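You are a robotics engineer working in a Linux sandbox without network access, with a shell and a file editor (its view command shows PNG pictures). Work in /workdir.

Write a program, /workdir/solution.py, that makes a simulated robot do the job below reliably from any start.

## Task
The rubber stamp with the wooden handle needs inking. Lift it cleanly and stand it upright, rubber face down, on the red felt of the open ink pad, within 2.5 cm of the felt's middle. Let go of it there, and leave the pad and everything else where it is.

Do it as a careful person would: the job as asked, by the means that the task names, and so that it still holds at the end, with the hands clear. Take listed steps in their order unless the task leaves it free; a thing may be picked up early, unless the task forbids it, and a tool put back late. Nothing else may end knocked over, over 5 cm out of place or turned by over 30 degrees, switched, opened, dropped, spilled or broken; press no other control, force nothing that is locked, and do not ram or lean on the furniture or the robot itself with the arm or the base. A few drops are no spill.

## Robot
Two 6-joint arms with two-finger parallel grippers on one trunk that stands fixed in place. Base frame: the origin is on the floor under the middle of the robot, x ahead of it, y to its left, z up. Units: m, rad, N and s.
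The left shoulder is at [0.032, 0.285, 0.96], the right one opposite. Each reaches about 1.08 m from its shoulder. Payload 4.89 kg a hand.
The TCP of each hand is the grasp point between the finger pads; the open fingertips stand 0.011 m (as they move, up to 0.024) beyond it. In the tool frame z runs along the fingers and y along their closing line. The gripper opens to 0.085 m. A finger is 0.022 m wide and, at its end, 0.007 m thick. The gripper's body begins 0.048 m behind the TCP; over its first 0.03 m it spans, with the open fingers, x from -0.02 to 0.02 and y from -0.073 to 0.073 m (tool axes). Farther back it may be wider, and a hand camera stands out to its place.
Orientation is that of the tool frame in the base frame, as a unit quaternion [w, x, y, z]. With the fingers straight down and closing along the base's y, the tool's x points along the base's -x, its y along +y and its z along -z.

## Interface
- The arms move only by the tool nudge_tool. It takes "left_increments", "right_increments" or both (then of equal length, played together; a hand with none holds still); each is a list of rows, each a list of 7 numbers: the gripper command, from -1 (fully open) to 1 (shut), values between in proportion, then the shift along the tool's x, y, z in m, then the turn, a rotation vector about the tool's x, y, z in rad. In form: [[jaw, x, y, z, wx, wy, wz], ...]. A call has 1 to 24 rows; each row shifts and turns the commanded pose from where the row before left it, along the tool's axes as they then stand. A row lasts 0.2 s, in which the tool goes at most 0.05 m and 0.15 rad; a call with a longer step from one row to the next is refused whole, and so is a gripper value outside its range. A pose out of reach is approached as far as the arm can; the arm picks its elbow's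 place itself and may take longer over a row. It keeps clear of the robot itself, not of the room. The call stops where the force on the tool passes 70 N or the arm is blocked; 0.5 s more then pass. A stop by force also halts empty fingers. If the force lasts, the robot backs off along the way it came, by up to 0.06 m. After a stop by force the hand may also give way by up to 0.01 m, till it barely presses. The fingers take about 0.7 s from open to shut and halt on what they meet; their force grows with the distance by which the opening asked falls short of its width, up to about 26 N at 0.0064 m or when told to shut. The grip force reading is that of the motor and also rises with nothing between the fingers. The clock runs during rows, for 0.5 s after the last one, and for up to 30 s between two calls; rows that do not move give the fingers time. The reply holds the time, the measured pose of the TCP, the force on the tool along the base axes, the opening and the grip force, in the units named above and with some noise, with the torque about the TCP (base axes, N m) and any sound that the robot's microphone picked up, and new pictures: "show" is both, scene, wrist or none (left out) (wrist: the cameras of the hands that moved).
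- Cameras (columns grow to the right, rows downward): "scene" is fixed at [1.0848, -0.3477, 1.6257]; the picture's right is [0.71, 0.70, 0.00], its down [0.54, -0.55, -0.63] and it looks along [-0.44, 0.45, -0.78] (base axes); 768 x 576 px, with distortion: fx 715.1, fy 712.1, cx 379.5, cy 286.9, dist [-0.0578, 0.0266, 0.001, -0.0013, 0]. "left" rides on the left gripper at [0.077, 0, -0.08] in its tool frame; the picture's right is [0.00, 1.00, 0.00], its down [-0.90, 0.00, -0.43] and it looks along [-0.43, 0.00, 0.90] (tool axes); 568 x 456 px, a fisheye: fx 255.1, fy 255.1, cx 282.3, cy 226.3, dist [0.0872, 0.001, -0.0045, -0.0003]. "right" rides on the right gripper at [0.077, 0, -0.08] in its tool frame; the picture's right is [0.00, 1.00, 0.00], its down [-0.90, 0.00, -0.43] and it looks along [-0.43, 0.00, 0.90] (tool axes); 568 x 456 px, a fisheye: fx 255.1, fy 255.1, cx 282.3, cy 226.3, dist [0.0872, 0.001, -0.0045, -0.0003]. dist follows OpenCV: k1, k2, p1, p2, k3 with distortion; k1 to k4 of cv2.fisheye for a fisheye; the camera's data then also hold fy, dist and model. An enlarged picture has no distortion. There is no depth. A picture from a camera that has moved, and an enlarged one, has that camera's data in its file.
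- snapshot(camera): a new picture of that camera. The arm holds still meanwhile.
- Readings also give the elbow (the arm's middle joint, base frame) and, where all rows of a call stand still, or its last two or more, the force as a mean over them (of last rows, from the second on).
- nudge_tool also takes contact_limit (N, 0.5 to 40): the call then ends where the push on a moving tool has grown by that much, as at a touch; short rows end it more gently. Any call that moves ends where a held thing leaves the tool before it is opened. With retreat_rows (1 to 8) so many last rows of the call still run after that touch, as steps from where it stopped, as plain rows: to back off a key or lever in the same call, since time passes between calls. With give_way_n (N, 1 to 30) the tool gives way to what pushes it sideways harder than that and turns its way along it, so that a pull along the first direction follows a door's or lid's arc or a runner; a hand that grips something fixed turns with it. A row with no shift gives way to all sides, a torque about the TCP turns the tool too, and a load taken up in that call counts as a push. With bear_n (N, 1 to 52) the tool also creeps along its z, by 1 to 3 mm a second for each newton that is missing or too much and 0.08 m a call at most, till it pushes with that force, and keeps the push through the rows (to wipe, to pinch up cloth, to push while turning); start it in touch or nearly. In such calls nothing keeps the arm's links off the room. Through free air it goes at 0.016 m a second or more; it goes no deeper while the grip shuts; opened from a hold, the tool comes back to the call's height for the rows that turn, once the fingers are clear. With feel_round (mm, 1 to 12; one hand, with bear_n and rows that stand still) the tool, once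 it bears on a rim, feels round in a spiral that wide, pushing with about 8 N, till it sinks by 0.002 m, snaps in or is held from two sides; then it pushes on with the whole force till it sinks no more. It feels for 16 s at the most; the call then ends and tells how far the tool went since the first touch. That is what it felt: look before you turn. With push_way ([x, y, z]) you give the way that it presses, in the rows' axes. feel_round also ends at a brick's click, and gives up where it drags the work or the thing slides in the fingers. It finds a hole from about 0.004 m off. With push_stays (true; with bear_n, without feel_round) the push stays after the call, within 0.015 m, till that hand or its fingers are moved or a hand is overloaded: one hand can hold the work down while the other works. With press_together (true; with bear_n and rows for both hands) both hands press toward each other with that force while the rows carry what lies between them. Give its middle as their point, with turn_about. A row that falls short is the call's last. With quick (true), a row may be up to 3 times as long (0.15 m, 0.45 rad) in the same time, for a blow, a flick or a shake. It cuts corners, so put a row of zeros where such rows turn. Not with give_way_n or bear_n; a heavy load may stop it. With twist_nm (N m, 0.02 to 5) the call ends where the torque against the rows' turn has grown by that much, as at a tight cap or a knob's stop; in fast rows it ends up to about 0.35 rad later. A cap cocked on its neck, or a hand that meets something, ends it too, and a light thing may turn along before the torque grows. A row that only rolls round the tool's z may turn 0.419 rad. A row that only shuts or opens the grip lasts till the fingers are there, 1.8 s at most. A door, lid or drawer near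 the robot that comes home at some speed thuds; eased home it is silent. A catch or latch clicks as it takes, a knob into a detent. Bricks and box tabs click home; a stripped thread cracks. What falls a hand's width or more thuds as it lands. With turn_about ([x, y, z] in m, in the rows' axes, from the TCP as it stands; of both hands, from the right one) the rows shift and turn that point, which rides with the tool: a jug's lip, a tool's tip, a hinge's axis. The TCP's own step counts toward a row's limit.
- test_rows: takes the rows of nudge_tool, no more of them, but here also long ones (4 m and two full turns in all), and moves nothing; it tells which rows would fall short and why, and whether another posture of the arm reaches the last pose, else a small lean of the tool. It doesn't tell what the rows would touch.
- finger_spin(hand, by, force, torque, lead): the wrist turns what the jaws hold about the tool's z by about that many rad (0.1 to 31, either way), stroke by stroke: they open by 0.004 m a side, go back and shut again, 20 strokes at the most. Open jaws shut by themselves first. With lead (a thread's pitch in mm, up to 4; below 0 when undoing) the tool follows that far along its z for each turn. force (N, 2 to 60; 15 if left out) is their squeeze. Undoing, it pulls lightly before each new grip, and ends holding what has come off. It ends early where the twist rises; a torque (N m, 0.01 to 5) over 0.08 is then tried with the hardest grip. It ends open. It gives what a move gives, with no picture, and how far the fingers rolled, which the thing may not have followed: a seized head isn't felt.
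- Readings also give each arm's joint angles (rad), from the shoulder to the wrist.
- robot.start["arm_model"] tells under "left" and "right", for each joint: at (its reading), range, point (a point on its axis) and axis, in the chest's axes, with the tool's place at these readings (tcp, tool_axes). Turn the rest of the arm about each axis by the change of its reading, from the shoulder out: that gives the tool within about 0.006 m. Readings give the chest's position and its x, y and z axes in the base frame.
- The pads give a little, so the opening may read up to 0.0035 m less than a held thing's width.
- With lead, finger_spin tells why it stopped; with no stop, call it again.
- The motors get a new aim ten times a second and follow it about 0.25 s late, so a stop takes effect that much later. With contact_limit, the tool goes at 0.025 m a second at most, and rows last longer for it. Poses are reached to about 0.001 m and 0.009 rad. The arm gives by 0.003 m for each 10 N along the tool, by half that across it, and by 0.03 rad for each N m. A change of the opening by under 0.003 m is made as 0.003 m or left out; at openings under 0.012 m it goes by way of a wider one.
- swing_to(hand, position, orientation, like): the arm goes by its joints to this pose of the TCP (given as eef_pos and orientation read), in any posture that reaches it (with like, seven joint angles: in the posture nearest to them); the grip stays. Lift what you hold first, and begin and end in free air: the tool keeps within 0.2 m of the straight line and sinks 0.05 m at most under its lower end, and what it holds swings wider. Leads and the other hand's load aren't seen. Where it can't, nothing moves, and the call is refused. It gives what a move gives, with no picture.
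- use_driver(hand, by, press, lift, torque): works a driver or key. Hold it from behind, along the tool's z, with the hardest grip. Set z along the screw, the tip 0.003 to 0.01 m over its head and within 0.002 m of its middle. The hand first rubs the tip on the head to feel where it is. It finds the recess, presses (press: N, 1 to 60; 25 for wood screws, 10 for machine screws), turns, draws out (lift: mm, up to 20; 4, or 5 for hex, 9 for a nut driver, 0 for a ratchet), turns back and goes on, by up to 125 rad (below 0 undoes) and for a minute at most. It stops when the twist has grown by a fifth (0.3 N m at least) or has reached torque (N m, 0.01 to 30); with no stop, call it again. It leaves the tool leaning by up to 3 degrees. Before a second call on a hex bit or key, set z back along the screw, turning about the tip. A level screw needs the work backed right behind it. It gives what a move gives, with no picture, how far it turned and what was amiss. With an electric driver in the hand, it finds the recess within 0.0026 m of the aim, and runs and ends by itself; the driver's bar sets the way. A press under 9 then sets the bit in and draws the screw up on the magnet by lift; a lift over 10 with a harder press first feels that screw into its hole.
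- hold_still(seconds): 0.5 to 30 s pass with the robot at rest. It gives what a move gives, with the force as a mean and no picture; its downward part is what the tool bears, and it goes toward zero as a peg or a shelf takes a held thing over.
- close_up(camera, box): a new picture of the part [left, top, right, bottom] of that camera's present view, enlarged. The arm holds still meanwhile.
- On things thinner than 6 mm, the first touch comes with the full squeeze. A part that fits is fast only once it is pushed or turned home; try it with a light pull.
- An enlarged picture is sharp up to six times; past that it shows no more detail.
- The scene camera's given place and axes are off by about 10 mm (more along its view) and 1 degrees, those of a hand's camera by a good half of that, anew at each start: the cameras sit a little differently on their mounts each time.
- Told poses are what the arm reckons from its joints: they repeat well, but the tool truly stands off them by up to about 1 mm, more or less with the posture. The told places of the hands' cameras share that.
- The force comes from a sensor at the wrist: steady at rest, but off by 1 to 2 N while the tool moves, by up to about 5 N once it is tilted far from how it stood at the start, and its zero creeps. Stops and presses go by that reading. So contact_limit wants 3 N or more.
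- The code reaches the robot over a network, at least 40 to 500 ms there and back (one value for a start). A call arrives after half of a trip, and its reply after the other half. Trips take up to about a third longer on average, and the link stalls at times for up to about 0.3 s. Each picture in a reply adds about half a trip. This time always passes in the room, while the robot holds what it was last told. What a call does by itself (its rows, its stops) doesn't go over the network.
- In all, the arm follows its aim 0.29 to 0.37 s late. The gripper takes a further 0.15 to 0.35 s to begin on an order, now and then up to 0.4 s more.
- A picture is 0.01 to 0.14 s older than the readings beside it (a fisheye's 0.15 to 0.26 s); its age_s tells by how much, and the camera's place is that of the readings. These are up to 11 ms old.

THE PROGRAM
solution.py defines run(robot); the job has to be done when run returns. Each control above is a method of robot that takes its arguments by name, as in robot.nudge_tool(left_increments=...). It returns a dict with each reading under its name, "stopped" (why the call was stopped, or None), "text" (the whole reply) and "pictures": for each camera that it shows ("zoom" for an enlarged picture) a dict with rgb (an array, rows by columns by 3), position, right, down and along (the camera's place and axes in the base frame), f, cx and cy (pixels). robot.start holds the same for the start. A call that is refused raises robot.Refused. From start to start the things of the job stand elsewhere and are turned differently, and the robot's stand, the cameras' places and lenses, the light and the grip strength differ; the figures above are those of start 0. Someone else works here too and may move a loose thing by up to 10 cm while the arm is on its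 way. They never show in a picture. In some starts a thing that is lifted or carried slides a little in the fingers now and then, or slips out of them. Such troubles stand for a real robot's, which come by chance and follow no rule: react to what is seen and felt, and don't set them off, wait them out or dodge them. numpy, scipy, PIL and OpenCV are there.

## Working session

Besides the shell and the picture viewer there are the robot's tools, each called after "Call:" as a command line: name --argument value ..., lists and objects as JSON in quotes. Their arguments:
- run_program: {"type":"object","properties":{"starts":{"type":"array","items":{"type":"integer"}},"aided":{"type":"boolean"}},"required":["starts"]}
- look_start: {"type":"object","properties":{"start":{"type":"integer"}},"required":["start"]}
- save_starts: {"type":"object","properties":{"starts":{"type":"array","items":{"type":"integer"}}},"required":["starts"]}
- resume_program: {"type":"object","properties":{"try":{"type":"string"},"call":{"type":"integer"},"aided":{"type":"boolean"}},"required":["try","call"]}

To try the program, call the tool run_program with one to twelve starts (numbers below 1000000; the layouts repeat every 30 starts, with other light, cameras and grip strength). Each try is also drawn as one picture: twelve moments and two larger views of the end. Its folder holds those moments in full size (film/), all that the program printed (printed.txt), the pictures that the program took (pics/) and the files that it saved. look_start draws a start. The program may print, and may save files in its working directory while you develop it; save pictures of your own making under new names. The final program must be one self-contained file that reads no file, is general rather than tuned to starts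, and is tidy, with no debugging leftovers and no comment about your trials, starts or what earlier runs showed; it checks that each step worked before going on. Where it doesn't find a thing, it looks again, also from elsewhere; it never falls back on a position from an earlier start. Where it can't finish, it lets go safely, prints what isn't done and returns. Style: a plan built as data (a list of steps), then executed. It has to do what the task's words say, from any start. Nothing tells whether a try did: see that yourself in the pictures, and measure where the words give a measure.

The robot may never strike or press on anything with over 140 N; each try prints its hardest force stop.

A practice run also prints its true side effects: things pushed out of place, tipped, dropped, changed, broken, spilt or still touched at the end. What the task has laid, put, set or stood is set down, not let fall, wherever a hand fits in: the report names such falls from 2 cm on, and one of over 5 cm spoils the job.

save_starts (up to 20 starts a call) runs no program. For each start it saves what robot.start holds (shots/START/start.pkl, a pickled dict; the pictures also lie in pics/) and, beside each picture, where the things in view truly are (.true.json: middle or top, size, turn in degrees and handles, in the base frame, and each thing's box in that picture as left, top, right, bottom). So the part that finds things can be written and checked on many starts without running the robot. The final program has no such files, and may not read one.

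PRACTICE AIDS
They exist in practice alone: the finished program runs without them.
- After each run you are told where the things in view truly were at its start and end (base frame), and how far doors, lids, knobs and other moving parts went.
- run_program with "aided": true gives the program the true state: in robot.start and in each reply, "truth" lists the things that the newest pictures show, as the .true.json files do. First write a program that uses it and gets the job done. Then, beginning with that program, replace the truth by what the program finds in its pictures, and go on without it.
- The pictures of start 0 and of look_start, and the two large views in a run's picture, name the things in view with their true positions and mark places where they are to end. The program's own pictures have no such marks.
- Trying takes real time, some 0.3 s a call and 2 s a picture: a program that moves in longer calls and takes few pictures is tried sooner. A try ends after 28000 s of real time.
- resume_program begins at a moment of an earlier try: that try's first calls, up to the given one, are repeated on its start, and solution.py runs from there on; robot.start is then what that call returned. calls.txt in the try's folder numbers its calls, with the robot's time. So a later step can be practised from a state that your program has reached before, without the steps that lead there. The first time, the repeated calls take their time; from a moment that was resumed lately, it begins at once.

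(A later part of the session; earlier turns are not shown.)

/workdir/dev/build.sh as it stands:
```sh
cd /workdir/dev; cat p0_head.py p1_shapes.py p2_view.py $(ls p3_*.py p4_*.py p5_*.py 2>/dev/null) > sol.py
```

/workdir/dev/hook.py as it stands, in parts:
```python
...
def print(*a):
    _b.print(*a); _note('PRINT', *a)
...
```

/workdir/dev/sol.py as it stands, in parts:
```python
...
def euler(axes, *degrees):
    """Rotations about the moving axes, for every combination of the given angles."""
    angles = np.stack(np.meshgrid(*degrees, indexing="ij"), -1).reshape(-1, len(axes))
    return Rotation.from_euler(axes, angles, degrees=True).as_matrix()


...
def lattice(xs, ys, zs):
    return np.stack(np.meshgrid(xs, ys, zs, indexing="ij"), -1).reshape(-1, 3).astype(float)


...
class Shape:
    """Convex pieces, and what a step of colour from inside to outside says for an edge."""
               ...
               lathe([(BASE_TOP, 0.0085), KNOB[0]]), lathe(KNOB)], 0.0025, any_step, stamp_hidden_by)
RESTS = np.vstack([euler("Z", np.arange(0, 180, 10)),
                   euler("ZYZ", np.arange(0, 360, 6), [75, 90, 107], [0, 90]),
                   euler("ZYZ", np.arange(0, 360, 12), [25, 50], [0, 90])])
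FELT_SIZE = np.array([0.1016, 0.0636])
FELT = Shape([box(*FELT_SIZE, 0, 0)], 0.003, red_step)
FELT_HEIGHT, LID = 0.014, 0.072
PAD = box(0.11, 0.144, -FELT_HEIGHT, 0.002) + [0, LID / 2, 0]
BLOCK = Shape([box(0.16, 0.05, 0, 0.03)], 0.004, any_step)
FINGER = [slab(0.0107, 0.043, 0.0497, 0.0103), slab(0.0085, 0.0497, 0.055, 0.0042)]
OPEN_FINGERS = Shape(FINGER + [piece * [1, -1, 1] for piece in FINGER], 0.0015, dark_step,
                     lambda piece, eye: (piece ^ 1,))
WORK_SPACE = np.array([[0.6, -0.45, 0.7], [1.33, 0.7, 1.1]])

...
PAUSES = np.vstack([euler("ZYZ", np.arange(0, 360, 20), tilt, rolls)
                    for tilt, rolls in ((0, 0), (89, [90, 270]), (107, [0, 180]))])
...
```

```bash
cd /workdir/dev; cat p3_find.py p4_plan.py
```

```text
# ------------------------------------------------------------------ finding things

def find_mount(view):
    """Where a hand's camera truly sits, told by the open fingers. The view is in the tool's frame."""
    points, normals, _ = outline(OPEN_FINGERS, view.camera.p, 0.003)
    across = np.arange(-0.014, 0.015, 0.002)
    shifts = lattice(across, across, np.arange(-0.027, 0.028, 0.003)) @ view.camera.R.T
    inside, outside = (sample(view.colours, view.project(points + gap * normals + shifts[:, None]))
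                       for gap in (-0.0012, 0.0012))
    best = shifts[np.clip(dark_step(inside, outside) / 2, -1, 1).mean(1).argmax()]
    found = fit(view, OPEN_FINGERS, Pose(np.eye(3), best), [0.005] * 3 + [0.6] * 3,
                (0.002, 0.0015, 0.001, 0.001))
    return found._replace(pose=found.pose.inverse() @ view.camera)


def within_work(points):
    return np.all((points > WORK_SPACE[0]) & (points < WORK_SPACE[1]), -1)


def felt_guesses(view, height):
    """Level rectangles of the felt's size, laid on each red patch of the picture."""
    guesses = []
    for level in (0.2, 0.3, 0.42):
        mask = view.colours[..., 2] > np.maximum(level, 0.3 * view.colours[..., 1])
        mask = cv2.morphologyEx(mask.astype(np.uint8), cv2.MORPH_OPEN, np.ones((3, 3)))
        for contour in cv2.findContours(mask, cv2.RETR_EXTERNAL, cv2.CHAIN_APPROX_SIMPLE)[0]:
            rays = view.rays(contour[:, 0])
            if cv2.contourArea(contour) < 30 or rays[:, 2].max() > -0.2:
                continue
            middle, size, yaw = cv2.minAreaRect((rays[:, :2] / -rays[:, 2:]).astype(np.float32))
            for size, yaw in ((np.array(size), yaw), (np.array(size[::-1]), yaw + 90)):
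                drop = np.min(FELT_SIZE / size) if height is None else view.camera.p[2] - height
                pose = level_pose(view.camera.p + drop * np.r_[middle, -1], yaw)
                spare = (FELT_SIZE - drop * size) / 2
                if within_work(pose.p) and spare.min() > -0.02 and np.prod(drop * size / FELT_SIZE) > 0.25:
                    corners = lattice(*[[-s, s] if abs(s) > 0.003 else [0] for s in spare], [0])
                    guesses += [Pose(pose.R, p) for p in pose.apply(corners)]
    return guesses


def fit_felt(view, guess, height_slack):
    """Fits the felt; it counts if it is red within a dark rim. Its y then points to the lid."""
    pose, support, seen = fit(view, FELT, guess, [0.02, 0.02, height_slack, 0, 0, 10])

    def colours(points):
        return sample(view.colours, view.project(pose.apply(points)))

    points, normals, _ = outline(FELT, UP, FELT.spacing)
    middle_shown, rim_shown = (view.shows(view.project(pose.apply(k * points))) for k in (0.7, 1.08))
    if min(middle_shown.mean(), rim_shown.mean()) < 0.3:
        return Fit(pose, 0.0, seen)
    inside = colours(0.7 * points)[middle_shown]
    colour = inside[np.argsort(inside[:, 2])[len(inside) // 3:]].mean(0)
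    rim = np.min([colours(points + gap * normals) @ LOG_RED for gap in (0.001, 0.002, 0.003, 0.004)], 0)
    if colour[2] < max(0.12, 0.3 * colour[1]) or colour @ LOG_RED - np.median(rim[rim_shown]) < 0.45:
        return Fit(pose, 0.0, seen)
    sides = [colours(0.7 * points + [0, y, 0]) for y in (LID, -LID)]
    lid, other = (np.median(side[:, 0] + 2 * np.abs(side[:, 1])) for side in sides)
    return Fit(pose if lid < other else pose @ HALF_TURN, support, seen)


def find_felt(view, last=None, height_slack=0.02):
    """The best fit of the felt in a picture, or None. If it was seen before, it is about as high."""
    guesses = felt_guesses(view, last.p[2]) + [last] if last else felt_guesses(view, None)
    fits = [fit_felt(view, guess, height_slack) for guess in guesses]
    return max((f for f in fits if f.support > 0.45), key=lambda f: f.support * f.seen, default=None)


def best_fit(fits, least):
    return max((f for f in fits if f.support > least), key=lambda f: f.support, default=None)


def woody(colours, bench):
    """From 0 to 1: whether colours are warmer than the bench but less red than felt, as the stamp's are."""
    _, warmth, redness = np.moveaxis(colours - bench, -1, 0)
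    return np.clip((warmth - 0.04) / 0.16, 0, 1) * np.clip((0.38 - redness) / 0.2, 0, 1)


def outline_score(view, points, normals, gap, bench):
    """For many outlines at once: wood inside, and a step of colour across them but not along them."""
    pixels = [view.project(points + k * gap * normals) for k in (-1, 1)]
    inside, outside = (sample(view.colours, p) for p in pixels)
    along = np.minimum(*(any_step(inside, np.roll(inside, k, -2)) for k in (-1, 1)))
    step = np.clip(any_step(inside, outside) - 0.5 * along, 0, 2) / 2
    return np.mean((0.2 + 0.8 * woody(inside, bench)) * np.sqrt(step) * view.shows(pixels[0]), -1)


def strongest(points, scores, apart, count):
    """The indices of the best-scoring points that lie apart from each other."""
    scores, chosen = scores.copy(), []
    while len(chosen) < count and scores.max(initial=-np.inf) > -np.inf:
        chosen.append(scores.argmax())
        scores[np.linalg.norm(points - points[chosen[-1]], axis=1) < apart] = -np.inf
    return chosen


def knob_score(view, places, bench):
    across = unit(np.cross(places - view.camera.p, UP))[:, None]
    along = unit(np.cross(places[:, None] - view.camera.p, across))
    angles = np.linspace(0, 2 * np.pi, 24, endpoint=False)[:, None]
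    normals = np.cos(angles) * across + np.sin(angles) * along
    return outline_score(view, places[:, None] + KNOB_RADIUS * normals, normals, 0.0018, bench)


def knob_guesses(view, height, bench):
    """Places over the bench where the picture shows something like a wooden ball, with their scores."""
    places = lattice(*(np.arange(a, b, 0.0025) for a, b in WORK_SPACE.T[:2]),
                     height + np.arange(0.009, 0.1, 0.0075))
    pixels = view.project(places)
    seen = view.shows(pixels)
    wood = cv2.blur(woody(view.colours, bench), (3, 3))
    places = places[seen][wood[tuple(np.round(pixels[seen]).astype(int).T[::-1])] > 0.3]
    if not len(places):
        return []
    scores = np.concatenate([knob_score(view, part, bench)
                             for part in np.array_split(places, len(places) // 10000 + 1)])
    spread = 0.3 * unit(places - view.camera.p) + 0.5 * places[:, 2:] * UP
    return [(scores[i], places[i]) for i in strongest(spread, scores, 0.0035, 60)]


@lru_cache(None)
def stamp_outlines():
    """The stamp's outline (points and normals) as seen from all around."""
    eyes = np.vstack([euler("ZY", np.linspace(0, 360, int(45 * np.sin(np.radians(polar))), False), polar)
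                      for polar in range(4, 180, 8)])[:, :, 2]
    table = [np.hstack(outline(STAMP, 0.25 * eye, 0.001)[:2]) for eye in eyes]
    return eyes, np.array([rows[np.linspace(0, len(rows) - 1, 64).astype(int)] for rows in table])


def find_stamps(view, height, bench):
    """Fits of the stamp, standing or fallen, anywhere on a bench of this height and colour."""
    eyes, outlines = stamp_outlines()
    lowest = (RESTS[:, 2] @ STAMP.points.T).min(1)
    guesses = []
    for roundness, knob in knob_guesses(view, height, bench):
        turns = RESTS[np.abs(knob[2] + lowest - height - 0.015) < 0.027]
        seen = outlines[((view.camera.p - knob) @ turns @ eyes.T).argmax(1)]
        points, normals = (part @ turns.transpose(0, 2, 1) for part in (seen[..., :3], seen[..., 3:]))
        scores = roundness * outline_score(view, knob + points, normals, 0.0022, bench)
        guesses += [(scores[i], Pose(turns[i], knob))
                    for i in strongest(turns.reshape(-1, 9), scores, 0.5, 4)]
    guesses.sort(key=lambda guess: -guess[0])
    return [fit_stamp(view, pose, bench, [0.01, 0.01, 0.006, 8, 8, 10]) for _, pose in guesses[:24]]


def fit_stamp(view, guess, bench, slack=(0.006, 0.006, 0.005, 5, 5, 8)):
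    """Fits the stamp; its support is lowered where a part of it lacks its edges or its colour."""
    pose, support, seen = fit(view, STAMP, guess, slack)
    eye = pose.inverse().apply(view.camera.p)
    points, normals, pieces = outline(STAMP, eye, STAMP.spacing)
    points, normals = pose.apply(points), normals @ pose.R.T
    shown = view.shows(view.project(points))
    parts = [outline_score(view, points[part], normals[part], 0.0012, bench)
             for part in (shown & (pieces < 2), shown & (pieces >= 2)) if part.sum() > 5]
    face = sample(view.colours, view.project(pose.apply(lattice([-0.018, 0, 0.018], [0], [FACE]))))
    from_below = -unit(eye - FACE * UP)[2]
    trust = 1 - 0.3 * (from_below > 0.2 and np.median(face[:, 2]) < bench[2] + 0.12)
    trust *= 1 - np.clip(abs(from_below) - 0.8, 0, 0.15)
    return Fit(pose, trust * np.sqrt(support * min(parts, default=0)), seen)


def most_seen(fits_by_view):
    """The pose for which the views together give the most support, or None."""
    bests = [best for best in (best_fit(fits, 0.5) for fits in fits_by_view) if best]
    votes = [sum(other.support - 0.45 for other in bests if other.pose.distance(best.pose) < 0.07)
             + 0.1 * best.support for best in bests]
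    return bests[np.argmax(votes)].pose if bests else None


def find_again(view, stamp, bench):
    """The fit of the stamp close to where it is thought to be, or None."""
    for shifts in (0.004 * np.vstack([np.zeros(3), np.eye(3), -np.eye(3)]), 0.008 * lattice(*[[-1, 0, 1]] * 3)):
        fits = (fit_stamp(view, stamp.moved(shift), bench) for shift in shifts)
        found = best_fit((f for f in fits if alike(f.pose, stamp)), 0.5)
        if found:
            return found
    return None


def find_held(view, tool, held, bench):
    """The fit of the stamp in the tool's frame. Between the pads it may have slid and swung."""
    view = copy(view)
    view.camera, view.covers = tool.inverse() @ view.camera, [tool.inverse().apply(c) for c in view.covers]
    for swings in (np.arange(-16, 17, 4), np.arange(-90, 91, 5)):
        guesses = [Pose(R @ held.R, held.p + shift) for R in euler("Y", swings)
                   for shift in ([0, 0, 0], 0.004 * tool.R.T @ -UP)]
        fits = (fit_stamp(view, guess, bench, [0.003, 0.001, 0.003, 3, 5, 3]) for guess in guesses)
        found = best_fit(fits, 0.55)
        if found:
            return found
    return None


def bench_colour(view, felt):
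    """The colour of the bench around the pad."""
    ring = felt.apply(lathe([(-FELT_HEIGHT, radius) for radius in (0.13, 0.17, 0.21)]))
    pixels = view.project(ring)
    return np.median(sample(view.colours, pixels)[view.shows(pixels)], 0)


def find_block(view, under, bench):
    """The best fit of the wooden block around a point of the bench."""
    guesses = []
    for yaw in range(0, 180, 8):
        pose = level_pose(under, yaw)
        points, normals, _ = outline(BLOCK, pose.inverse().apply(view.camera.p), BLOCK.spacing)
        places = pose.apply(lattice(np.arange(-0.06, 0.061, 0.006), np.arange(-0.028, 0.029, 0.004), [0]))
        scores = outline_score(view, places[:, None] + points @ pose.R.T, normals @ pose.R.T, 0.004, bench)
        guesses.append((scores.max(), Pose(pose.R, places[scores.argmax()])))
    guesses.sort(key=lambda guess: -guess[0])
    return max((fit(view, BLOCK, pose, [0.01, 0.01, 0.004, 0, 0, 5]) for _, pose in guesses[:4]),
               key=lambda f: f.support)


CELL = 0.01
GRID = np.stack(np.meshgrid(*(np.arange(a, b, CELL) for a, b in WORK_SPACE.T[:2]), indexing="ij"), -1)


def patches(mask):
    """Numbers the connected patches of a mask from 1 on, and gives each cell its patch's size."""
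    _, numbers = cv2.connectedComponents(mask.astype(np.uint8), connectivity=4)
    return numbers, np.bincount(numbers.ravel())[numbers] * (numbers > 0)


def find_bare(views, felt):
    """The cells of the grid at which some view shows bare bench, or the pad."""
    cells = np.dstack([GRID, np.full(GRID.shape[:2], felt.p[2] - FELT_HEIGHT)])
    bare = depth_inside(GRID, cv2.convexHull(felt.apply(PAD)[:, :2].astype(np.float32))[:, 0]) > -0.02
    for view in views:
        pixels = view.project(cells)
        colours = cv2.medianBlur(sample(view.colours, pixels), 3) - bench_colour(view, felt)
        bare |= np.all(np.abs(colours) < [0.35, 0.1, 0.035], -1) & view.shows(pixels)
    _, sizes = patches(bare)
    return sizes == sizes.max()


def find_tall(bare):
    """The cells under tall things: these hide a broad strip of the bench, far to the back."""
    hidden = ~bare & (np.cumsum(bare, 0) > 5)
    numbers, sizes = patches(cv2.morphologyEx(hidden.astype(np.uint8), cv2.MORPH_OPEN, np.ones((7, 7))))
    return (sizes > 250) & np.isin(numbers, numbers[-15])


# ------------------------------------------------------------------ the arm and the room it needs

HANDS = {"left": 1, "right": -1}
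FULL_WIDTH, GRIP_WIDTH, KNOB_WIDTH, SHUT = 0.085, 0.056, 0.03, 0.0
LIFT = 0.042
Posture = namedtuple("Posture", "spare roll fold balls")


def posture(hand, R, p):
    """For tool poses: the reach to spare, the last joint's angle, how near the wrist is to
    folding flat (1 is flat), and balls (x, y, z, radius) around the wrist's joints."""
    side, along = HANDS[hand], R[..., 2]
    shoulder, wrist = np.array([0.06, 0.42 * side, 0.96]), p - 0.242 * along
    x, y, _ = (wrist - shoulder).T
    bearing = np.arctan2(y, x) + side * np.arcsin(np.minimum(0.134 / np.hypot(x, y), 1))
    normal = np.stack([-np.sin(bearing), np.cos(bearing), 0 * bearing], -1)
    link = unit(np.cross(along, normal))
    forearm = wrist - 0.1 * link + 0.134 * side * normal
    centres = np.stack([p - 0.14 * along, wrist, wrist - 0.115 * link, forearm], 1)
    return Posture(0.817 - np.linalg.norm(forearm - shoulder, axis=-1),
                   np.arctan2((link * R[..., 1]).sum(-1), -(link * R[..., 0]).sum(-1)),
                   np.abs((along * normal).sum(-1)), np.dstack([centres, np.full(centres.shape[:2], 0.055)]))


def hand_parts(width):
    """Corners of the hand's parts at this opening, in the tool's frame."""
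    tip, inner = 0.024 - 0.013 * (width / FULL_WIDTH) ** 2, width / 2
    finger = np.vstack([lattice([-0.01, 0.01], [inner, inner + 0.007], [tip - 0.001]),
                        lattice([-0.011, 0.011], [inner, inner + 0.013], [tip - 0.012, tip - 0.037])])
    knuckle = lattice([-0.02, 0.02], [0.3 * width, inner + 0.031], [tip - 0.05, -0.075])
    body = lattice([-0.058, 0.038], [-0.035, 0.035], [-0.075, -0.118])
    camera = lattice([0.066, 0.096], [-0.016, 0.016], [-0.079, -0.108])
    return [finger, finger * [1, -1, 1], knuckle, knuckle * [1, -1, 1], body, camera]


def balls(points, radius=0.0):
    return np.c_[points, np.full(len(points), radius)]


STAMP_BASE = lattice(np.linspace(-0.03, 0.03, 5), [-0.014, 0, 0.014], [FACE, BASE_TOP])
GRIPPING_HAND = balls(np.vstack(hand_parts(GRIP_WIDTH) + hand_parts(KNOB_WIDTH)[:2]))
OPEN_HAND = balls(np.vstack(hand_parts(FULL_WIDTH) + hand_parts(0)[:2]))


def placed(R, p, body):
    """The balls of a body that rides on the tool, for many tool poses."""
    centres = body[:, :3] @ R.transpose(0, 2, 1) + p[:, None]
    return np.dstack([centres, np.broadcast_to(body[:, 3], centres.shape[:2])])


def distance_inside(mask):
    return CELL * cv2.distanceTransform(np.pad(mask, 1).astype(np.uint8), cv2.DIST_L2, 5)[1:-1, 1:-1]


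class Bench:
    """What is known of the bench: its height, the pad, the block, bare places and tall things."""

    STAMP_TOP = 0.11

    def __init__(self, views, felt):
        self.felt, self.block = felt, None
        bare = find_bare(views, felt)
        tall = find_tall(bare)
        self.free = distance_inside(bare)
        self.tall = distance_inside(tall) - np.where(tall, 0, distance_inside(~tall) if tall.any() else 1)

    @property
    def height(self):
        return self.felt.p[2] - FELT_HEIGHT

    def intrusion(self, body):
        """How far balls reach in over the place of a tall thing."""
        cells = np.clip(np.round((body[..., :2] - GRID[0, 0]) / CELL), 0, np.array(GRID.shape[:2]) - 1)
        return self.tall[cells[..., 0].astype(int), cells[..., 1].astype(int)] + body[..., 3]

    def floor(self, body, margin):
        """The height of what lies under balls, or within a margin around them."""
        floor = self.height + 0.05 * (self.intrusion(body) + margin > 0.03)
        reach = body[..., 3:] + margin
        for pose, corners in [(self.felt, PAD)] + [(self.block, BLOCK.points)] * bool(self.block):
            low, high = corners.min(0), corners.max(0)
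            local = pose.inverse().apply(body[..., :3])[..., :2]
            over = np.all((local > low[:2] - reach) & (local < high[:2] + reach), -1)
            floor = np.where(over, np.maximum(floor, self.height + high[2] - low[2]), floor)
        return floor

    def room(self, body, margin):
        return (body[..., 2] - body[..., 3] - self.floor(body, margin)).min(-1)

    def can_bear(self, stamp):
        """Whether the stamp could be at rest like this, not afloat and not sunk in."""
        points = balls(stamp.apply(STAMP.points))
        on_a_block = stamp.tilt < 10 and abs(points[:, 2].min() - self.height - 0.03) < 0.012
        return on_a_block or self.room(points, -0.008) > -0.012 and self.room(points, 0.008) < 0.012

    def settled(self, stamp, eye):
        """A picture tells distance poorly: brings a stamp that seems sunk in back along the line of sight."""
        stamp = stamp.levelled(8)
        sunk = max(0, -self.room(balls(stamp.apply(STAMP.points)), -0.008))
        return stamp.moved(sunk * (eye - stamp.p) / (eye - stamp.p)[2])

    def effort(self, hand, R, p, body=GRIPPING_HAND):
        """The cost of each tool pose; it is infinite where the arm can't stand so."""
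        arm = posture(hand, R, p)
        spare = np.minimum(arm.spare, posture(hand, R, p + LIFT * UP).spare)
        able = (spare > 0.002) & (np.abs(arm.roll) < 2.95) & (arm.fold < 0.9) & (R[:, 2, 2] < -0.2)
        R, p = R[able], p[able]
        parts = np.hstack([arm.balls[able], placed(R, p, body), placed(R, p - 0.03 * R[..., 2], body[::2])])
        room, intrusion = self.room(parts, 0.004), self.intrusion(parts).max(-1)
        tilt = np.degrees(np.arccos(np.minimum(-R[:, 2, 2], 1)))
        strains = [np.maximum(0.05 - spare[able], 0) / 0.012, np.maximum(0.025 - room, 0) / 0.007,
                   np.maximum(intrusion + 0.03, 0) / 0.02, arm.roll[able] / 1.2, arm.fold[able] / 0.5,
                   (tilt - 38) / 18, np.arctan2(R[:, 1, 2], R[:, 0, 2]) * tilt / 40]
        cost = np.full(len(able), np.inf)
        cost[able] = np.where((room > 0.002) & (intrusion < 0.06), np.square(strains).sum(0), np.inf)
        return cost

    def spots(self):
        """Free places for the stamp, well apart and no nearer to the edge than the things lie."""
        cells = np.dstack([GRID, np.full(GRID.shape[:2], self.height)]).reshape(-1, 3)
        nearest = min(thing.p[0] for thing in (self.felt, self.block) if thing)
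        cells = cells[(self.free.ravel() > 0.08) & (cells[:, 0] > nearest - 0.01)]
        cells = cells[self.floor(balls(cells), 0.075) <= self.height]
        return cells[strongest(cells, -cells[:, 0] - 0.4 * np.abs(cells[:, 1]), 0.07, 10)]


# ------------------------------------------------------------------ choosing what to do

Grips = namedtuple("Grips", "hand cost R p")
Transfer = namedtuple("Transfer", "cost hand grip rest final")
Hold = namedtuple("Hold", "point strictness keep_off cost")
HANDLE = np.vstack(STAMP.pieces[2:] + [lathe([(-0.035, 0.008), (-0.016, 0.011)])])[::4]
HOLDS = [Hold(np.zeros(3), [0, 0, 8], STAMP_BASE, 0)]
HOLDS += [Hold(np.array([side * x, 0, -0.052]), strictness, HANDLE, 60)
          for side in (-1, 1) for x, strictness in ((0.022, [30, 0, 30]), (0.028, [30, 30, 0]))]
HAND_PROFILE = np.array([(-0.07, 0.1, 0.1), (-0.06, 0.023, 0.065), (-0.024, 0.023, 0.065), (-0.02, 0.014, 0.044),
                         (0.026, 0.014, 0.044), (0.028, -1, -1)])
TOOL_TURNS = euler("ZYZ", np.arange(-100, 101, 5), 180 - np.arange(0, 71, 5), [0, 180])
PAUSES = np.vstack([euler("ZYZ", np.arange(0, 360, 20), tilt, rolls)
                    for tilt, rolls in ((0, 0), (89, [90, 270]), (107, [0, 180]))])


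def grips(bench, hand, stamp):
    """The ways in which a hand can take the stamp, as tool poses in the stamp's frame.

    The fingers close level. A shallow grip keeps their tips off the bench under a fallen stamp.
    The base should be on the camera's side of the fingers, so that it and the felt can be seen.
    """
    found = []
    for hold in HOLDS:
        R = np.vstack([TOOL_TURNS] * 2)
        shallow = np.repeat([False, True], len(TOOL_TURNS))
        p = stamp.apply(hold.point) + np.where(shallow[:, None], 0.005 * UP - 0.008 * R[..., 2], -0.001 * UP)
        skew = np.linalg.norm(R[..., 1] @ stamp.R * hold.strictness, axis=-1)
        x, y, z = np.moveaxis((stamp.apply(hold.keep_off) - p[:, None]) @ R, -1, 0)
        half_x, half_y = (np.interp(z, HAND_PROFILE[:, 0], HAND_PROFILE[:, k]) for k in (1, 2))
        able = (skew < 4.5) & np.all((np.abs(x) > half_x) | (np.abs(y) > half_y), -1)
        cost = hold.cost + 8 * shallow + 35 * (x.mean(-1) < -0.008) + skew ** 2
        R, p = R[able], p[able]
        found.append((cost[able] + bench.effort(hand, R, p), stamp.R.T @ R, stamp.inverse().apply(p)))
    cost, R, p = map(np.concatenate, zip(*found))
    return Grips(hand, *(values[np.isfinite(cost)] for values in (cost, R, p)))


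def best_transfer(bench, ways, stamp, rest, extra, final):
    """The cheapest of these grips that can also put the stamp at rest."""
    best = Transfer(np.inf, None, None, rest, final)
    for hand, cost, R, p in ways:
        cost = cost + bench.effort(hand, rest.R @ R, rest.apply(p)) + extra + (stamp.angle(rest) / 90) ** 2
        if cost.min(initial=np.inf) < best.cost:
            best = Transfer(cost.min(), hand, Pose(R[cost.argmin()], p[cost.argmin()]), rest, final)
    return best


def cheapest(transfers):
    return min(transfers, key=lambda transfer: transfer.cost, default=Transfer(np.inf, *[None] * 4))


def onto_felt(bench, ways, stamp):
    """The best transfer to the felt's middle, with the stamp's base lying along the felt."""
    return cheapest(best_transfer(bench, ways, stamp, bench.felt @ level_pose(-FACE * UP, half + off),
                                  (off / 6) ** 2, True)
                    for half in (0, 180) for off in (0, -6, 6, -12, 12, -20, 20, -28, 28))


def onto_bench(bench, ways, stamp):
    """Transfers to a free spot on the bench, the cheapest first."""
    transfers = []
    for R in PAUSES:
        lowest, upright = (STAMP.points @ R[2]).min(), R[2, 2] > 0.9
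        middle = (R @ STAMP.middle) * [1, 1, 0]
        transfers += [best_transfer(bench, ways, stamp, Pose(R, spot - middle - lowest * UP),
                                    25 if upright else 40, False) for spot in bench.spots()]
    return sorted((t for t in transfers if np.isfinite(t.cost)), key=lambda t: t.cost)


def choose_aside(bench, ways, stamp):
    return cheapest(onto_bench(bench, ways, stamp))


def choose_transfer(bench, ways, stamp):
    """Straight onto the felt if that is easy enough, else to a spot from which it is easy."""
    best = onto_felt(bench, ways, stamp)
    if best.cost < 70:
        return best
    pauses = onto_bench(bench, ways, stamp)
    looks = np.array([np.r_[t.rest.R[:, 2], t.rest.R[:, 0] ** 2, 4 * t.rest.p] for t in pauses])
    for i in strongest(looks, -np.array([t.cost for t in pauses]), 0.45, 50):
        pause = pauses[i]
        if pause.cost < best.cost:
            onward = onto_felt(bench, [grips(bench, hand, pause.rest) for hand in HANDS], pause.rest)
            best = cheapest([best, pause._replace(cost=pause.cost + min(onward.cost, 300))])
    return best


def choose_view(bench, point, hand_at_work, seen_from):
    """A hand and a tool pose from which its camera looks down on the point, unlike earlier views."""
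    options = []
    for slant, distance in ((42, 0.23), (30, 0.21), (52, 0.27), (55, 0.36)):
        bearings = np.arange(-60, 61, 10)
        R = euler("ZY", bearings, 180 - slant + 6)
        eyes = point - distance * euler("ZY", bearings, 180 - slant)[..., 2]
        eyes[:, 2] = np.maximum(eyes[:, 2], bench.height + bench.STAMP_TOP + 0.055)
        p = eyes - R @ [0.077, 0, -0.08]
        extra = 60 * (distance - 0.21) + sum(40 * np.exp(-np.sum(((eyes - eye) / 0.09) ** 2, 1))
                                             for eye in seen_from)
        for hand in HANDS:
            cost = bench.effort(hand, R, p, OPEN_HAND) + extra + 15 * (hand != hand_at_work)
            options.append((cost.min(), hand, Pose(R[cost.argmin()], p[cost.argmin()])))
    cost, hand, pose = min(options, key=lambda option: option[0])
    if np.isinf(cost):
        raise Setback("no hand can look there")
    return hand, pose


def choose_path(bench, hand, start, end, held):
    """Tool poses from above start to above end. A held stamp passes low over what is on the
    bench, so that it can't fall far; an empty hand passes over the stamp wherever it is."""
    body = OPEN_HAND
    if held:
        body = np.vstack([GRIPPING_HAND, balls(held.apply(STAMP_BASE)), balls(held.p[None], KNOB_RADIUS)])
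    lowest = bench.height + (0.036 if held else bench.STAMP_TOP + 0.02)
    share = np.linspace(0, 1, 61)[:, None]
    base = np.r_[start.p[:2], min(start.p[2], end.p[2])] if held else start.p
    options = []
    for spin in (0, 2 * np.pi, -2 * np.pi):
        R = start.R @ turn(share * rotvec(start.R.T @ end.R)) @ turn(share * spin * UP)
        for bow in (0, 0.04, 0.1, 0.2):
            p = base + share * (end.p - base) - bow * np.sin(np.pi * share) * [1, 0, 0]
            parts = np.hstack([posture(hand, R, p).balls, placed(R, p, body)])
            clear = np.maximum(bench.floor(parts, 0.02) + 0.014, lowest)
            need = np.maximum((clear + parts[..., 3] - parts[..., 2]).max(-1), 0)
            need[0] = max(need[0], start.p[2] - base[2])
            way = share * (start.distance(end) + 0.001 * start.angle(end) + 0.05 * abs(spin))
            p = p + (need - 0.5 * np.abs(way - way.T)).max(1)[:, None] * UP
            arm = posture(hand, R, p)
            faults = [-arm.spare.min() / 0.003, (np.abs(arm.roll).max() - 3.0) / 0.01,
                      (arm.fold.max() - 0.92) / 0.01, (bench.intrusion(parts).max() - 0.062) / 0.002]
            fault = np.maximum(faults, 0).sum() + 100 * (np.abs(np.diff(arm.roll)).max() > 1)
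            options.append((fault + 5 * bow + abs(spin) / 4, fault, list(map(Pose, R, p))))
    _, fault, path = min(options, key=lambda option: option[0])
    if fault > 8:
        raise Setback("there is no clear way for the arm")
    return path
```

```bash
cd /workdir/dev; cat p5_run.py; cat hook.py; cat sum.py
```

```text
# ------------------------------------------------------------------ moving and looking

# Paces: the longest shift (m) and turn (degrees) of one row.
FREE, CARRYING, NEAR, LIFTING, FEELING = (0.035, 7), (0.016, 5), (0.012, 4), (0.007, 2), (0.003, 2)
TOUCH, BUMP = 4.0, 8.0  # forces (N) that end a move


def paced(poses, pace):
    """Poses along a chain, spaced evenly so that no step is longer than the pace."""
    poses = [b for a, b in zip([None] + poses, poses) if a is None or a.distance(b) + a.angle(b) > 1e-5]
    if len(poses) < 2:
        return []
    rows = np.cumsum([0] + [max(a.distance(b) / pace[0], a.angle(b) / pace[1])
                            for a, b in zip(poses, poses[1:])])
    at = np.linspace(0, rows[-1], int(rows[-1]) + 2)[1:]
    turns = Slerp(rows, Rotation.from_matrix([pose.R for pose in poses]))(at).as_matrix()
    places = np.stack([np.interp(at, rows, c) for c in np.array([pose.p for pose in poses]).T], 1)
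    return list(map(Pose, turns, places))


class Body:
    """The robot's arms and cameras."""

    def __init__(self, robot):
        self.robot, self.readings = robot, robot.start
        self.openings = dict.fromkeys(HANDS, FULL_WIDTH)
        self.mounts = {}
        for hand in HANDS:
            self.hand_view(hand)

    def tool(self, hand):
        w, x, y, z = self.readings[f"{hand}_orientation"]
        position = np.array(self.readings[f"{hand}_eef_pos"], float)
        return Pose(Rotation.from_quat([x, y, z, w]).as_matrix(), position)

    def width(self, hand):
        return self.readings[f"{hand}_grip_width"]

    def nudge(self, hand, poses=(), still=2, **options):
        """One call that takes the tool through poses and lets it settle. Tells if it was stopped."""
        chain = [self.tool(hand), *poses]
        steps = [a.inverse() @ b for a, b in zip(chain, chain[1:])]
        jaw = 1 - 2 * self.openings[hand] / FULL_WIDTH
        rows = [np.r_[jaw, step.p, rotvec(step.R)].tolist() for step in steps] + [[jaw] + [0.0] * 6] * still
        try:
            self.readings = self.robot.nudge_tool(**{f"{hand}_increments": rows}, **options)
        except self.robot.Refused as refusal:
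            raise Setback(f"a move was refused: {refusal}") from refusal
        return bool(self.readings["stopped"])

    def follow(self, hand, poses, pace, **options):
        """Takes the tool through poses, in as many calls as it needs. Tells if it was stopped."""
        ahead = paced([self.tool(hand), *poses], pace)
        return any(self.nudge(hand, ahead[i:i + 22], **options) for i in range(0, len(ahead), 22))

    def move(self, hand, poses, pace, **options):
        """Like follow, but the tool has to arrive."""
        if self.follow(hand, poses, pace, **options):
            raise Setback(self.readings["stopped"].split(";")[0])
        if self.tool(hand).distance(poses[-1]) > 0.005 or self.tool(hand).angle(poses[-1]) > 4:
            raise Setback(f"the {hand} hand did not get where it was sent")

    def set_opening(self, hand, opening):
        self.openings[hand] = opening
        self.nudge(hand, still=4)

    def hand_view(self, hand):
        """The view of a hand's camera in the last readings. Open fingers show how it is mounted."""
        tool, view = self.tool(hand), View(self.readings["pictures"][hand])
        view.camera = tool.inverse() @ view.camera
        mount = self.mounts.get(hand, Fit(view.camera, 0.45, 1))
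        if self.width(hand) > FULL_WIDTH - 0.001:
            mount = self.mounts[hand] = best_fit([mount, find_mount(view)], 0)
        view.camera = tool @ mount.pose
        view.covers = [tool.apply(part) for part in hand_parts(self.width(hand))[:4]]
        return view

    def look(self, hand):
        self.nudge(hand, still=1, show="wrist")
        return self.hand_view(hand)

    def look_from_room(self):
        return View(self.robot.snapshot(camera="scene")["pictures"]["scene"])


# ------------------------------------------------------------------ the steps of the job

# Poses from which the hands look over the bench: x, z, tilt and inward turn.
SURVEYS = [(0.62, 1.2, 35, 0), (0.68, 1.28, 20, 10), (0.58, 1.12, 45, 15)]


class Job:
    """What is known of the job so far, and the steps that get it done."""

    def __init__(self, robot):
        self.body = Body(robot)
        self.hand = None  # the hand that is at work over the bench
        self.bench = None
        self.tints = {}  # the bench's colour in each camera
        self.stamp = None  # where the stamp is thought to be
        self.held = None  # the stamp in the tool's frame, while it is held
        self.transfer = None  # how the stamp is to be gripped, and where it is to be set down
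        self.stood = False  # whether the stamp was set down gently since it was last gripped
        self.surveys = 0

    # -------- getting about

    def travel(self, hand, goal):
        start = self.body.tool(hand)
        if start.distance(goal) > 0.002 or start.angle(goal) > 1:
            path = choose_path(self.bench, hand, start, goal, None) if self.bench else []
            self.body.move(hand, path + [goal], FREE)

    def take_over(self, hand):
        """Parks the other hand out of the way."""
        if hand != self.hand:
            other, = set(HANDS) - {hand}
            self.travel(other, Pose(euler("Y", 160)[0], np.array([0.48, 0.5 * HANDS[other], 1.15])))
            self.hand = hand

    def look_at(self, point, seen_from):
        hand, pose = choose_view(self.bench, point, self.hand, seen_from)
        self.take_over(hand)
        self.travel(hand, pose)
        view = self.body.look(hand)
        seen_from.append(view.camera.p)
        return view

    # -------- finding the things

    def survey(self):
        """Looks over the whole bench with all cameras, each time from somewhat elsewhere."""
        x, z, tilt, inward = SURVEYS[self.surveys % len(SURVEYS)]
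        self.surveys += 1
        views = {}
        for hand in sorted(HANDS, key=lambda hand: hand != self.hand):
            side = HANDS[hand]
            self.travel(hand, Pose(euler("ZY", -side * inward, 180 - tilt)[0], np.array([x, 0.2 * side, z])))
            views[hand] = self.body.look(hand)
        self.hand = None
        views["scene"] = self.body.look_from_room()
        if not self.bench:
            felts = [find_felt(view) for view in views.values()]
            felt = max(filter(None, felts), key=lambda f: f.support * f.seen, default=None)
            if not felt:
                raise Setback("the ink pad is not to be seen")
            self.tints = {name: bench_colour(view, felt.pose) for name, view in views.items()}
            self.bench = Bench([views[hand] for hand in HANDS], felt.pose)
        fits = {name: find_stamps(view, self.bench.height, self.tints[name]) for name, view in views.items()}
        self.stamp = most_seen(fits.values())

    def get_bearings(self):
        """Surveys the bench unless the stamp's place is known roughly, and picks a hand."""
        if not self.stamp:
            self.survey()
        if not self.stamp:
            raise Setback("the stamp is not to be seen")
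        if not self.hand:
            ways = [grips(self.bench, hand, self.stamp) for hand in HANDS]
            self.take_over(onto_felt(self.bench, ways, self.stamp).hand or "left")

    def measure_felt(self):
        """Looks at the felt from nearby, till a view that was aimed at it shows it."""
        seen_from = []
        for _ in range(4):
            view = self.look_at(self.bench.felt.p, seen_from)
            aimed, found = self.bench.felt, find_felt(view, self.bench.felt)
            if found:
                self.bench.felt = found.pose
                if found.pose.distance(aimed) < 0.06:
                    return
        self.stamp = self.bench = None
        raise Setback("the felt is not where it was seen")

    def measure_stamp(self):
        """Looks at the stamp from nearby, till one view is clear or two views agree."""
        seen_from, before = [], None
        for _ in range(5):
            aimed = self.stamp
            view, tint = self.look_at(aimed.p, seen_from), self.tints[self.hand]
            fits = find_stamps(view, self.bench.height, tint) + [fit_stamp(view, aimed, tint)]
            found = best_fit((f for f in fits if self.bench.can_bear(f.pose)), 0.5)
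            if found:
                self.stamp = found.pose
                clear = found.support > 0.68 and found.pose.distance(aimed) < 0.07
                if clear or before and alike(found.pose, before.pose):
                    self.stamp = self.bench.settled(found.pose, view.camera.p)
                    self.measure_block(view)
                    return
            elif len(seen_from) > 1 and not before:
                break
            before = found
        self.stamp = None
        raise Setback("the stamp is not where it was seen")

    def measure_block(self, view):
        """Finds the block, if the stamp stands raised on it."""
        if self.stamp.tilt < 10 and self.stamp.p[2] + FACE > self.bench.height + 0.022:
            found = find_block(view, np.r_[self.stamp.p[:2], self.bench.height], self.tints[self.hand])
            self.bench.block = found.pose if found.support > 0.5 else self.bench.block

    def is_done(self):
        """Whether the stamp was set down, and then seen upright on the felt's middle."""
        face = self.bench.felt.inverse() @ self.stamp @ level_pose(FACE * UP, 0)
        corners = face.apply(STAMP.pieces[0] - FACE * UP)[:, :2]
        return (self.stood and face.tilt < 10 and face.p[2] < 0.012
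                and np.hypot(*face.p[:2]) < 0.018 and np.all(np.abs(corners) < FELT_SIZE / 2 + 0.001))

    # -------- taking the stamp

    def choose_grip(self):
        ways = [grips(self.bench, hand, self.stamp) for hand in HANDS]
        self.transfer = choose_transfer(self.bench, ways, self.stamp)
        if not self.transfer.hand:
            self.stamp = None
            raise Setback("no hand can take the stamp where it lies")
        self.take_over(self.transfer.hand)

    def come_near(self, short_by):
        self.travel(self.hand, (self.stamp @ self.transfer.grip).backed(short_by))
        self.body.set_opening(self.hand, GRIP_WIDTH)
        self.check_stamp()

    def close_in(self, short_by):
        goal = (self.stamp @ self.transfer.grip).backed(short_by)
        self.body.move(self.hand, [goal], NEAR, contact_limit=BUMP)
        self.check_stamp()

    def check_stamp(self):
        """Makes sure that the stamp is still there, and refines its place."""
        found = find_again(self.body.look(self.hand), self.stamp, self.tints[self.hand])
        if not found:
            raise Setback("the stamp is no longer as it was seen")
        self.stamp = found.pose.levelled(8)

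    def grip(self):
        grip = self.transfer.grip
        tool, goal = self.body.tool(self.hand), self.stamp @ grip
        if tool.distance(goal) > 0.002:
            self.body.move(self.hand, [Pose(tool.R, goal.p)], NEAR, contact_limit=BUMP)
        self.stood = False
        self.body.set_opening(self.hand, SHUT)
        expected = BASE_TOP - FACE if abs(grip.R[2, 1]) > 0.8 else KNOB_WIDTH
        if abs(self.body.width(self.hand) - expected) > 0.005:
            raise Setback("the fingers missed their hold")
        self.held = self.body.tool(self.hand).inverse() @ self.stamp
        self.held.p[1] = grip.inverse().p[1]  # the fingers centre what they take

    def holds(self):
        return self.body.openings[self.hand] == SHUT and self.body.width(self.hand) > 0.008

    def check_hold(self):
        """Makes sure that the stamp is in the hand, and finds how it sits there. Gives the view."""
        view, tool = self.body.look(self.hand), self.body.tool(self.hand)
        self.stamp = tool @ self.held
        if not self.holds():
            raise Setback("the stamp has slipped out of the fingers")
        found = find_held(view, tool, self.held, self.tints[self.hand])
        self.held = found.pose if found else self.held
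        view.covers += [(tool @ self.held).apply(piece) for piece in STAMP.pieces[1:]]
        return view

    def lift(self):
        self.body.move(self.hand, [self.body.tool(self.hand).moved(LIFT * UP)], LIFTING)
        self.check_hold()

    # -------- setting it down

    def carry_to(self, goal):
        tool = self.body.tool(self.hand)
        self.body.move(self.hand, choose_path(self.bench, self.hand, tool, goal, self.held), CARRYING)
        return self.check_hold()

    def carry(self, choose):
        """Takes the stamp over the place that choose gives it, even if it slides or the pad moves."""
        for _ in range(6):
            grip = self.held.inverse()
            ways = [Grips(self.hand, np.zeros(1), grip.R[None], grip.p[None])]
            transfer = choose(self.bench, ways, self.body.tool(self.hand) @ self.held)
            if not transfer.hand:
                raise Setback("there is no place to which the hand can take the stamp")
            felt, view = self.bench.felt, self.carry_to(transfer.rest @ grip)
            if transfer.final:
                self.follow_felt(view)
            rest = alike_to(self.bench.felt, felt) @ felt.inverse() @ transfer.rest
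            stamp = self.body.tool(self.hand) @ self.held
            if np.hypot(*(stamp.p - rest.p)[:2]) < 0.008 and stamp.angle(rest) < 8:
                self.transfer = transfer._replace(rest=rest)
                return
        raise Setback("the stamp could not be brought over its place")

    def follow_felt(self, view):
        """Finds the felt under the held stamp, else from farther back, else with the room's camera."""
        felt, tool = self.bench.felt, self.body.tool(self.hand)
        found = find_felt(view, felt, 0.003)
        if not found and tool.R[2, 0] < 0.1:
            back = tool.moved(0.02 * UP + 0.06 * unit((tool.R[:, 0] - tool.R[:, 2]) * [1, 1, 0]))
            found = find_felt(self.carry_to(back), felt, 0.003)
            self.carry_to(tool)
        if not found:
            found = find_felt(self.body.look_from_room(), felt)
            if not found:
                raise Setback("the felt is no longer to be seen")
            if np.hypot(*(found.pose.p - felt.p)[:2]) < 0.03:
                return
        self.bench.felt = Pose(found.pose.R, np.r_[found.pose.p[:2], felt.p[2]])

    def set_down(self):
        """Lowers the stamp till it touches, and makes sure that the pad has stayed where it was."""
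        goal, tool = self.transfer.rest @ self.held.inverse(), self.body.tool(self.hand)
        self.body.move(self.hand, [Pose(goal.R, np.r_[goal.p[:2], tool.p[2]])], NEAR)
        if not self.body.follow(self.hand, [goal.moved(-0.014 * UP)], FEELING, contact_limit=TOUCH):
            raise Setback("the stamp met nothing to stand on")
        view = self.check_hold()
        found = self.transfer.final and find_felt(view, self.bench.felt, 0.003)
        if found and found.pose.distance(self.bench.felt) > 0.015:
            self.bench.felt = found.pose
            raise Setback("the pad has been moved")

    def let_go(self):
        self.body.set_opening(self.hand, GRIP_WIDTH)
        if self.body.width(self.hand) < GRIP_WIDTH - 0.008:
            raise Setback("the fingers did not open")
        self.held, self.stood = None, True

    def withdraw(self):
        self.body.move(self.hand, [self.body.tool(self.hand).backed(0.09)], NEAR)
        self.body.set_opening(self.hand, FULL_WIDTH)

    # -------- after a setback

    def lower_load(self):
        """Lowers a held stamp straight down till it meets something."""
        if self.held and self.holds():
            below = self.body.tool(self.hand).moved(-0.12 * UP)
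            self.body.follow(self.hand, [below], FEELING, contact_limit=TOUCH)

    def back_away(self):
        """Lets go of whatever is between the fingers, and takes the hand away from the bench."""
        if self.held:
            self.stamp, self.held = self.body.tool(self.hand) @ self.held, None
        if self.holds():
            self.body.set_opening(self.hand, min(FULL_WIDTH, self.body.width(self.hand) + 0.026))
        if self.body.openings[self.hand] < FULL_WIDTH:
            self.body.follow(self.hand, [self.body.tool(self.hand).backed(0.07).moved(0.02 * UP)], NEAR)
            self.body.set_opening(self.hand, FULL_WIDTH)


# ------------------------------------------------------------------ the plan

Step = namedtuple("Step", "name action arguments", defaults=[()])
ATTEMPTS = 9

FINDING = [
    Step("look over the bench", Job.get_bearings),
    Step("look at the felt", Job.measure_felt),
    Step("look at the stamp", Job.measure_stamp),
]
LEAVING = [
    Step("set the stamp down", Job.set_down),
    Step("let go", Job.let_go),
    Step("withdraw", Job.withdraw),
]
MOVING = [
    Step("choose a grip", Job.choose_grip),
    Step("come near the stamp", Job.come_near, (0.1,)),
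    Step("close in", Job.close_in, (0.045,)),
    Step("put the fingers around the stamp", Job.close_in, (0.0,)),
    Step("grip the stamp", Job.grip),
    Step("lift the stamp", Job.lift),
    Step("carry the stamp", Job.carry, (choose_transfer,)),
    *LEAVING,
]
PUTTING_ASIDE = [
    Step("carry the stamp aside", Job.carry, (choose_aside,)),
    *LEAVING,
]
GETTING_CLEAR = [
    Step("lower the load", Job.lower_load),
    Step("back away", Job.back_away),
]


def execute(job, plan):
    for step in plan:
        try:
            step.action(job, *step.arguments)
        except (Setback, ValueError, cv2.error) as trouble:
            raise Setback(f"{step.name}: {trouble}") from trouble


def make_safe(job):
    """Puts down what is still held, on a free spot if it can, and gets the hand clear."""
    if job.held and job.holds():
        with suppress(Setback):
            execute(job, PUTTING_ASIDE)
    if job.hand:
        with suppress(Setback):
            execute(job, GETTING_CLEAR)


def run(robot):
    job = Job(robot)
    for attempts_left in range(ATTEMPTS, -1, -1):
        try:
            execute(job, FINDING)
            if job.is_done():
                print("Done: the stamp stands on the middle of the felt.")
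                return
            if attempts_left:
                execute(job, MOVING)
        except Setback as setback:
            print(f"Setback in the step to {setback}.")
            make_safe(job)
    print("Not done: the stamp was not seen standing on the middle of the felt.")


# ---- development hook (not part of the final file)
import pickle as _pk, builtins as _b, time as _t
np.set_printoptions(precision=3, suppress=True, linewidth=200)
_LOG = []
def _note(*a):
    with open("log.txt", "a") as f: _b.print(*a, file=f)
def print(*a):
    _b.print(*a); _note('PRINT', *a)
def _d(P):
    return None if P is None else '%s y%.0f t%.0f' % (np.round(P.p, 4), P.yaw, P.tilt)
def _tool(T):
    a = T.R[:, 2]; return '%s az%.0f t%.0f %s' % (np.round(T.p, 3), np.degrees(np.arctan2(a[1], a[0])), np.degrees(np.arccos(-a[2])), '_' if T.R[2, 0] <= 0 else '^')
class _Rec:
    def __init__(s, robot): s._r = robot; s.start = robot.start; s.Refused = robot.Refused; s.n = 0; s.tag = 'start'; _LOG.append(('start', robot.start))
    def __getattr__(s, name):
        def f(**k):
            r = getattr(s._r, name)(**k); s.n += 1
            if r.get('pictures'): _LOG.append((s.tag, r))
            if r.get('stopped'): _note('      call', s.n, 'STOP', r['stopped'][:110])
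            for l in r['text'].split('\n'):
                if l.startswith('heard'): _note('      call', s.n, l)
            for t in r.get('truth', []):
                if t['name'] == 'rubber stamp': _note('      call', s.n, 'truth', t['handles'][0], t['yaw'], t['tilt'])
            return r
        return f
_best = best_fit
def _wrap(name, show):
    f = globals()[name]
    def g(*a, **k):
        r = f(*a, **k); _note('     ', name, show(r)); return r
    globals()[name] = g
_wrap('find_felt', lambda f: f and '%s %.2f/%.2f' % (_d(f.pose), f.support, f.seen))
_wrap('find_held', lambda f: f and '%s pitch %.1f %.2f' % (np.round(f.pose.p, 4), np.degrees(np.arctan2(-f.pose.R[0, 2], -f.pose.R[2, 2])), f.support))
_ct = choose_transfer
_wrap('choose_transfer', lambda t: t.hand and '%.1f %s final=%s rest %s tool %s' % (t.cost, t.hand, t.final, _d(t.rest), _tool(t.rest @ t.grip)))
MOVING[6] = MOVING[6]._replace(arguments=(choose_transfer,))
def best_fit(fits, least):
    fits = list(fits); r = _best(fits, least); a = _best(fits, -1)
    if least in (0.5, 0.45) and a: _note('      best_fit', _d(a.pose), '%.2f' % a.support)
    return r
def execute(job, plan):
    for step in plan:
        job.body.robot.tag = step.name; t = _t.process_time()
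        try:
            step.action(job, *step.arguments)
        except Setback as setback:
            raise Setback(f"{step.name}: {setback}") from setback
        finally:
            _note('%s | call %d t=%.0f cpu %.1f | %s %s w%.4f | stamp %s' % (step.name, job.body.robot.n, job.body.readings['time_s'], _t.process_time() - t, job.hand, job.hand and _tool(job.body.tool(job.hand)), job.body.width(job.hand or 'left'), _d(job.stamp)))
_run = run
def run(robot):
    try: _run(_Rec(robot))
    finally: _pk.dump(_LOG, open('log.pkl', 'wb'))
import sys,glob,re
for d in sorted(glob.glob('/workdir/runs/'+sys.argv[1]+'_*'),key=lambda s:int(re.findall(r'\d+',s)[-1])):
    try: L=open(d+'/log.txt').read().split('\n')
    except FileNotFoundError: print(d,'no log'); continue
    sup=[l.split()[-1] for l in L if 'best_fit' in l]; held=[l.split()[-2] if 'pitch' in l else 'None' for l in L if 'find_held' in l]
    print(d.split('_')[-1],'sup',' '.join(s[1:] for s in sup),'| held',' '.join(held),'|',[l.split()[1] for l in L if 'choose_transfer' in l],[l.strip()[:40] for l in L if 'heard' in l])
```

```bash
cd /workdir/dev; python3 - <<'E'
import re
def sub(f,a,b):
    s=open(f).read(); assert s.count(a)==1,(f,a,s.count(a)); open(f,'w').write(s.replace(a,b))
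sub('p3_find.py','''    for shifts in (0.004 * np.vstack([np.zeros(3), np.eye(3), -np.eye(3)]), 0.008 * lattice(*[[-1, 0, 1]] * 3)):
''','''    near, wide = 0.004 * np.vstack([np.zeros(3), np.eye(3), -np.eye(3)]), 0.008 * lattice(*[[-1, 0, 1]] * 3)
    for shifts in (near, wide):
''')
sub('p4_plan.py','''Grips = namedtuple("Grips", "hand cost R p")
Transfer = namedtuple("Transfer", "cost hand grip rest final")
Hold = namedtuple("Hold", "point strictness keep_off cost")
''','''# A hand's possible grips, as tool poses in the stamp's frame, with their costs.
Grips = namedtuple("Grips", "hand cost R p")
# One grip, and the pose at which it leaves the stamp: on the felt (final) or on the bench.
Transfer = namedtuple("Transfer", "cost hand grip rest final")

# Where the stamp can be held: by the knob, else by an end of its base. strictness tells to which of
# the stamp's axes the closing line has to be square; keep_off is what the hand must not touch.
Hold = namedtuple("Hold", "point strictness keep_off cost")
''')
sub('p4_plan.py','''HAND_PROFILE = np.array([(-0.07, 0.1, 0.1), (-0.06, 0.023, 0.065), (-0.024, 0.023, 0.065), (-0.02, 0.014, 0.044),
                         (0.026, 0.014, 0.044), (0.028, -1, -1)])
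TOOL_TURNS = euler("ZYZ", np.arange(-100, 101, 5), 180 - np.arange(0, 71, 5), [0, 180])
PAUSES''','''# The room that the gripping hand takes along the tool's z: z, half its size in x, half its size in y.
HAND_PROFILE = np.array([(-0.07, 0.1, 0.1), (-0.06, 0.023, 0.065), (-0.024, 0.023, 0.065),
                         (-0.02, 0.014, 0.044), (0.026, 0.014, 0.044), (0.028, -1, -1)])
TOOL_TURNS = euler("ZYZ", np.arange(-100, 101, 5), 180 - np.arange(0, 71, 5), [0, 180])
# The ways in which the stamp can be left on the bench between two grips: standing, or on a side.
PAUSES''')
sub('p1_shapes.py','''RESTS = np.vstack(''','''# The ways in which it may be turned when at rest: standing, fallen over, or propped on something.
RESTS = np.vstack(''')
sub('p1_shapes.py','''FELT_SIZE = np.array([0.1016, 0.0636])
''','''
# The felt's frame has its origin in the middle of its top, x along it and y toward the open lid.
FELT_SIZE = np.array([0.1016, 0.0636])
''')
sub('p1_shapes.py','''BLOCK = Shape(''','''
BLOCK = Shape(''')
sub('p1_shapes.py','''WORK_SPACE = ''','''
# The corners of the space in which things are looked for.
WORK_SPACE = ''')
E
sh build.sh; awk 'length>110{print FILENAME": "FNR": "length}' sol.py; python3 -m pyflakes sol.py 2>&1 | head; python3 - <<'E'
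import ast,re,collections
s=open('/workdir/dev/sol.py').read()
t=ast.parse(s)
names=set()
for n in ast.walk(t):
    if isinstance(n,(ast.FunctionDef,ast.ClassDef)): names.add(n.name)
for n in t.body:
    if isinstance(n,ast.Assign):
        for x in n.targets:
            for y in ast.walk(x):
                if isinstance(y,ast.Name): names.add(y.id)
for n in sorted(names):
    c=len(re.findall(r'\b'+n+r'\b',s))
    if c<2: print('unused',n)
for f in ast.walk(t):
    if isinstance(f,ast.FunctionDef):
        st={y.id for y in ast.walk(f) if isinstance(y,ast.Name) and isinstance(y.ctx,ast.Store)}|{a.arg for a in f.args.args}
        ld={y.id for y in ast.walk(f) if isinstance(y,ast.Name) and isinstance(y.ctx,ast.Load)}
        u=st-ld-{'_','self'}
        if u: print(f.name,u)
E
cat sol.py hook.py > ../solution.py; ls ../runs | tail -5
```

```text
python3.13: No module named pyflakes
unused __matmul__
unused run
015_start12
015_start19
015_start20
015_start28
015_start29
```

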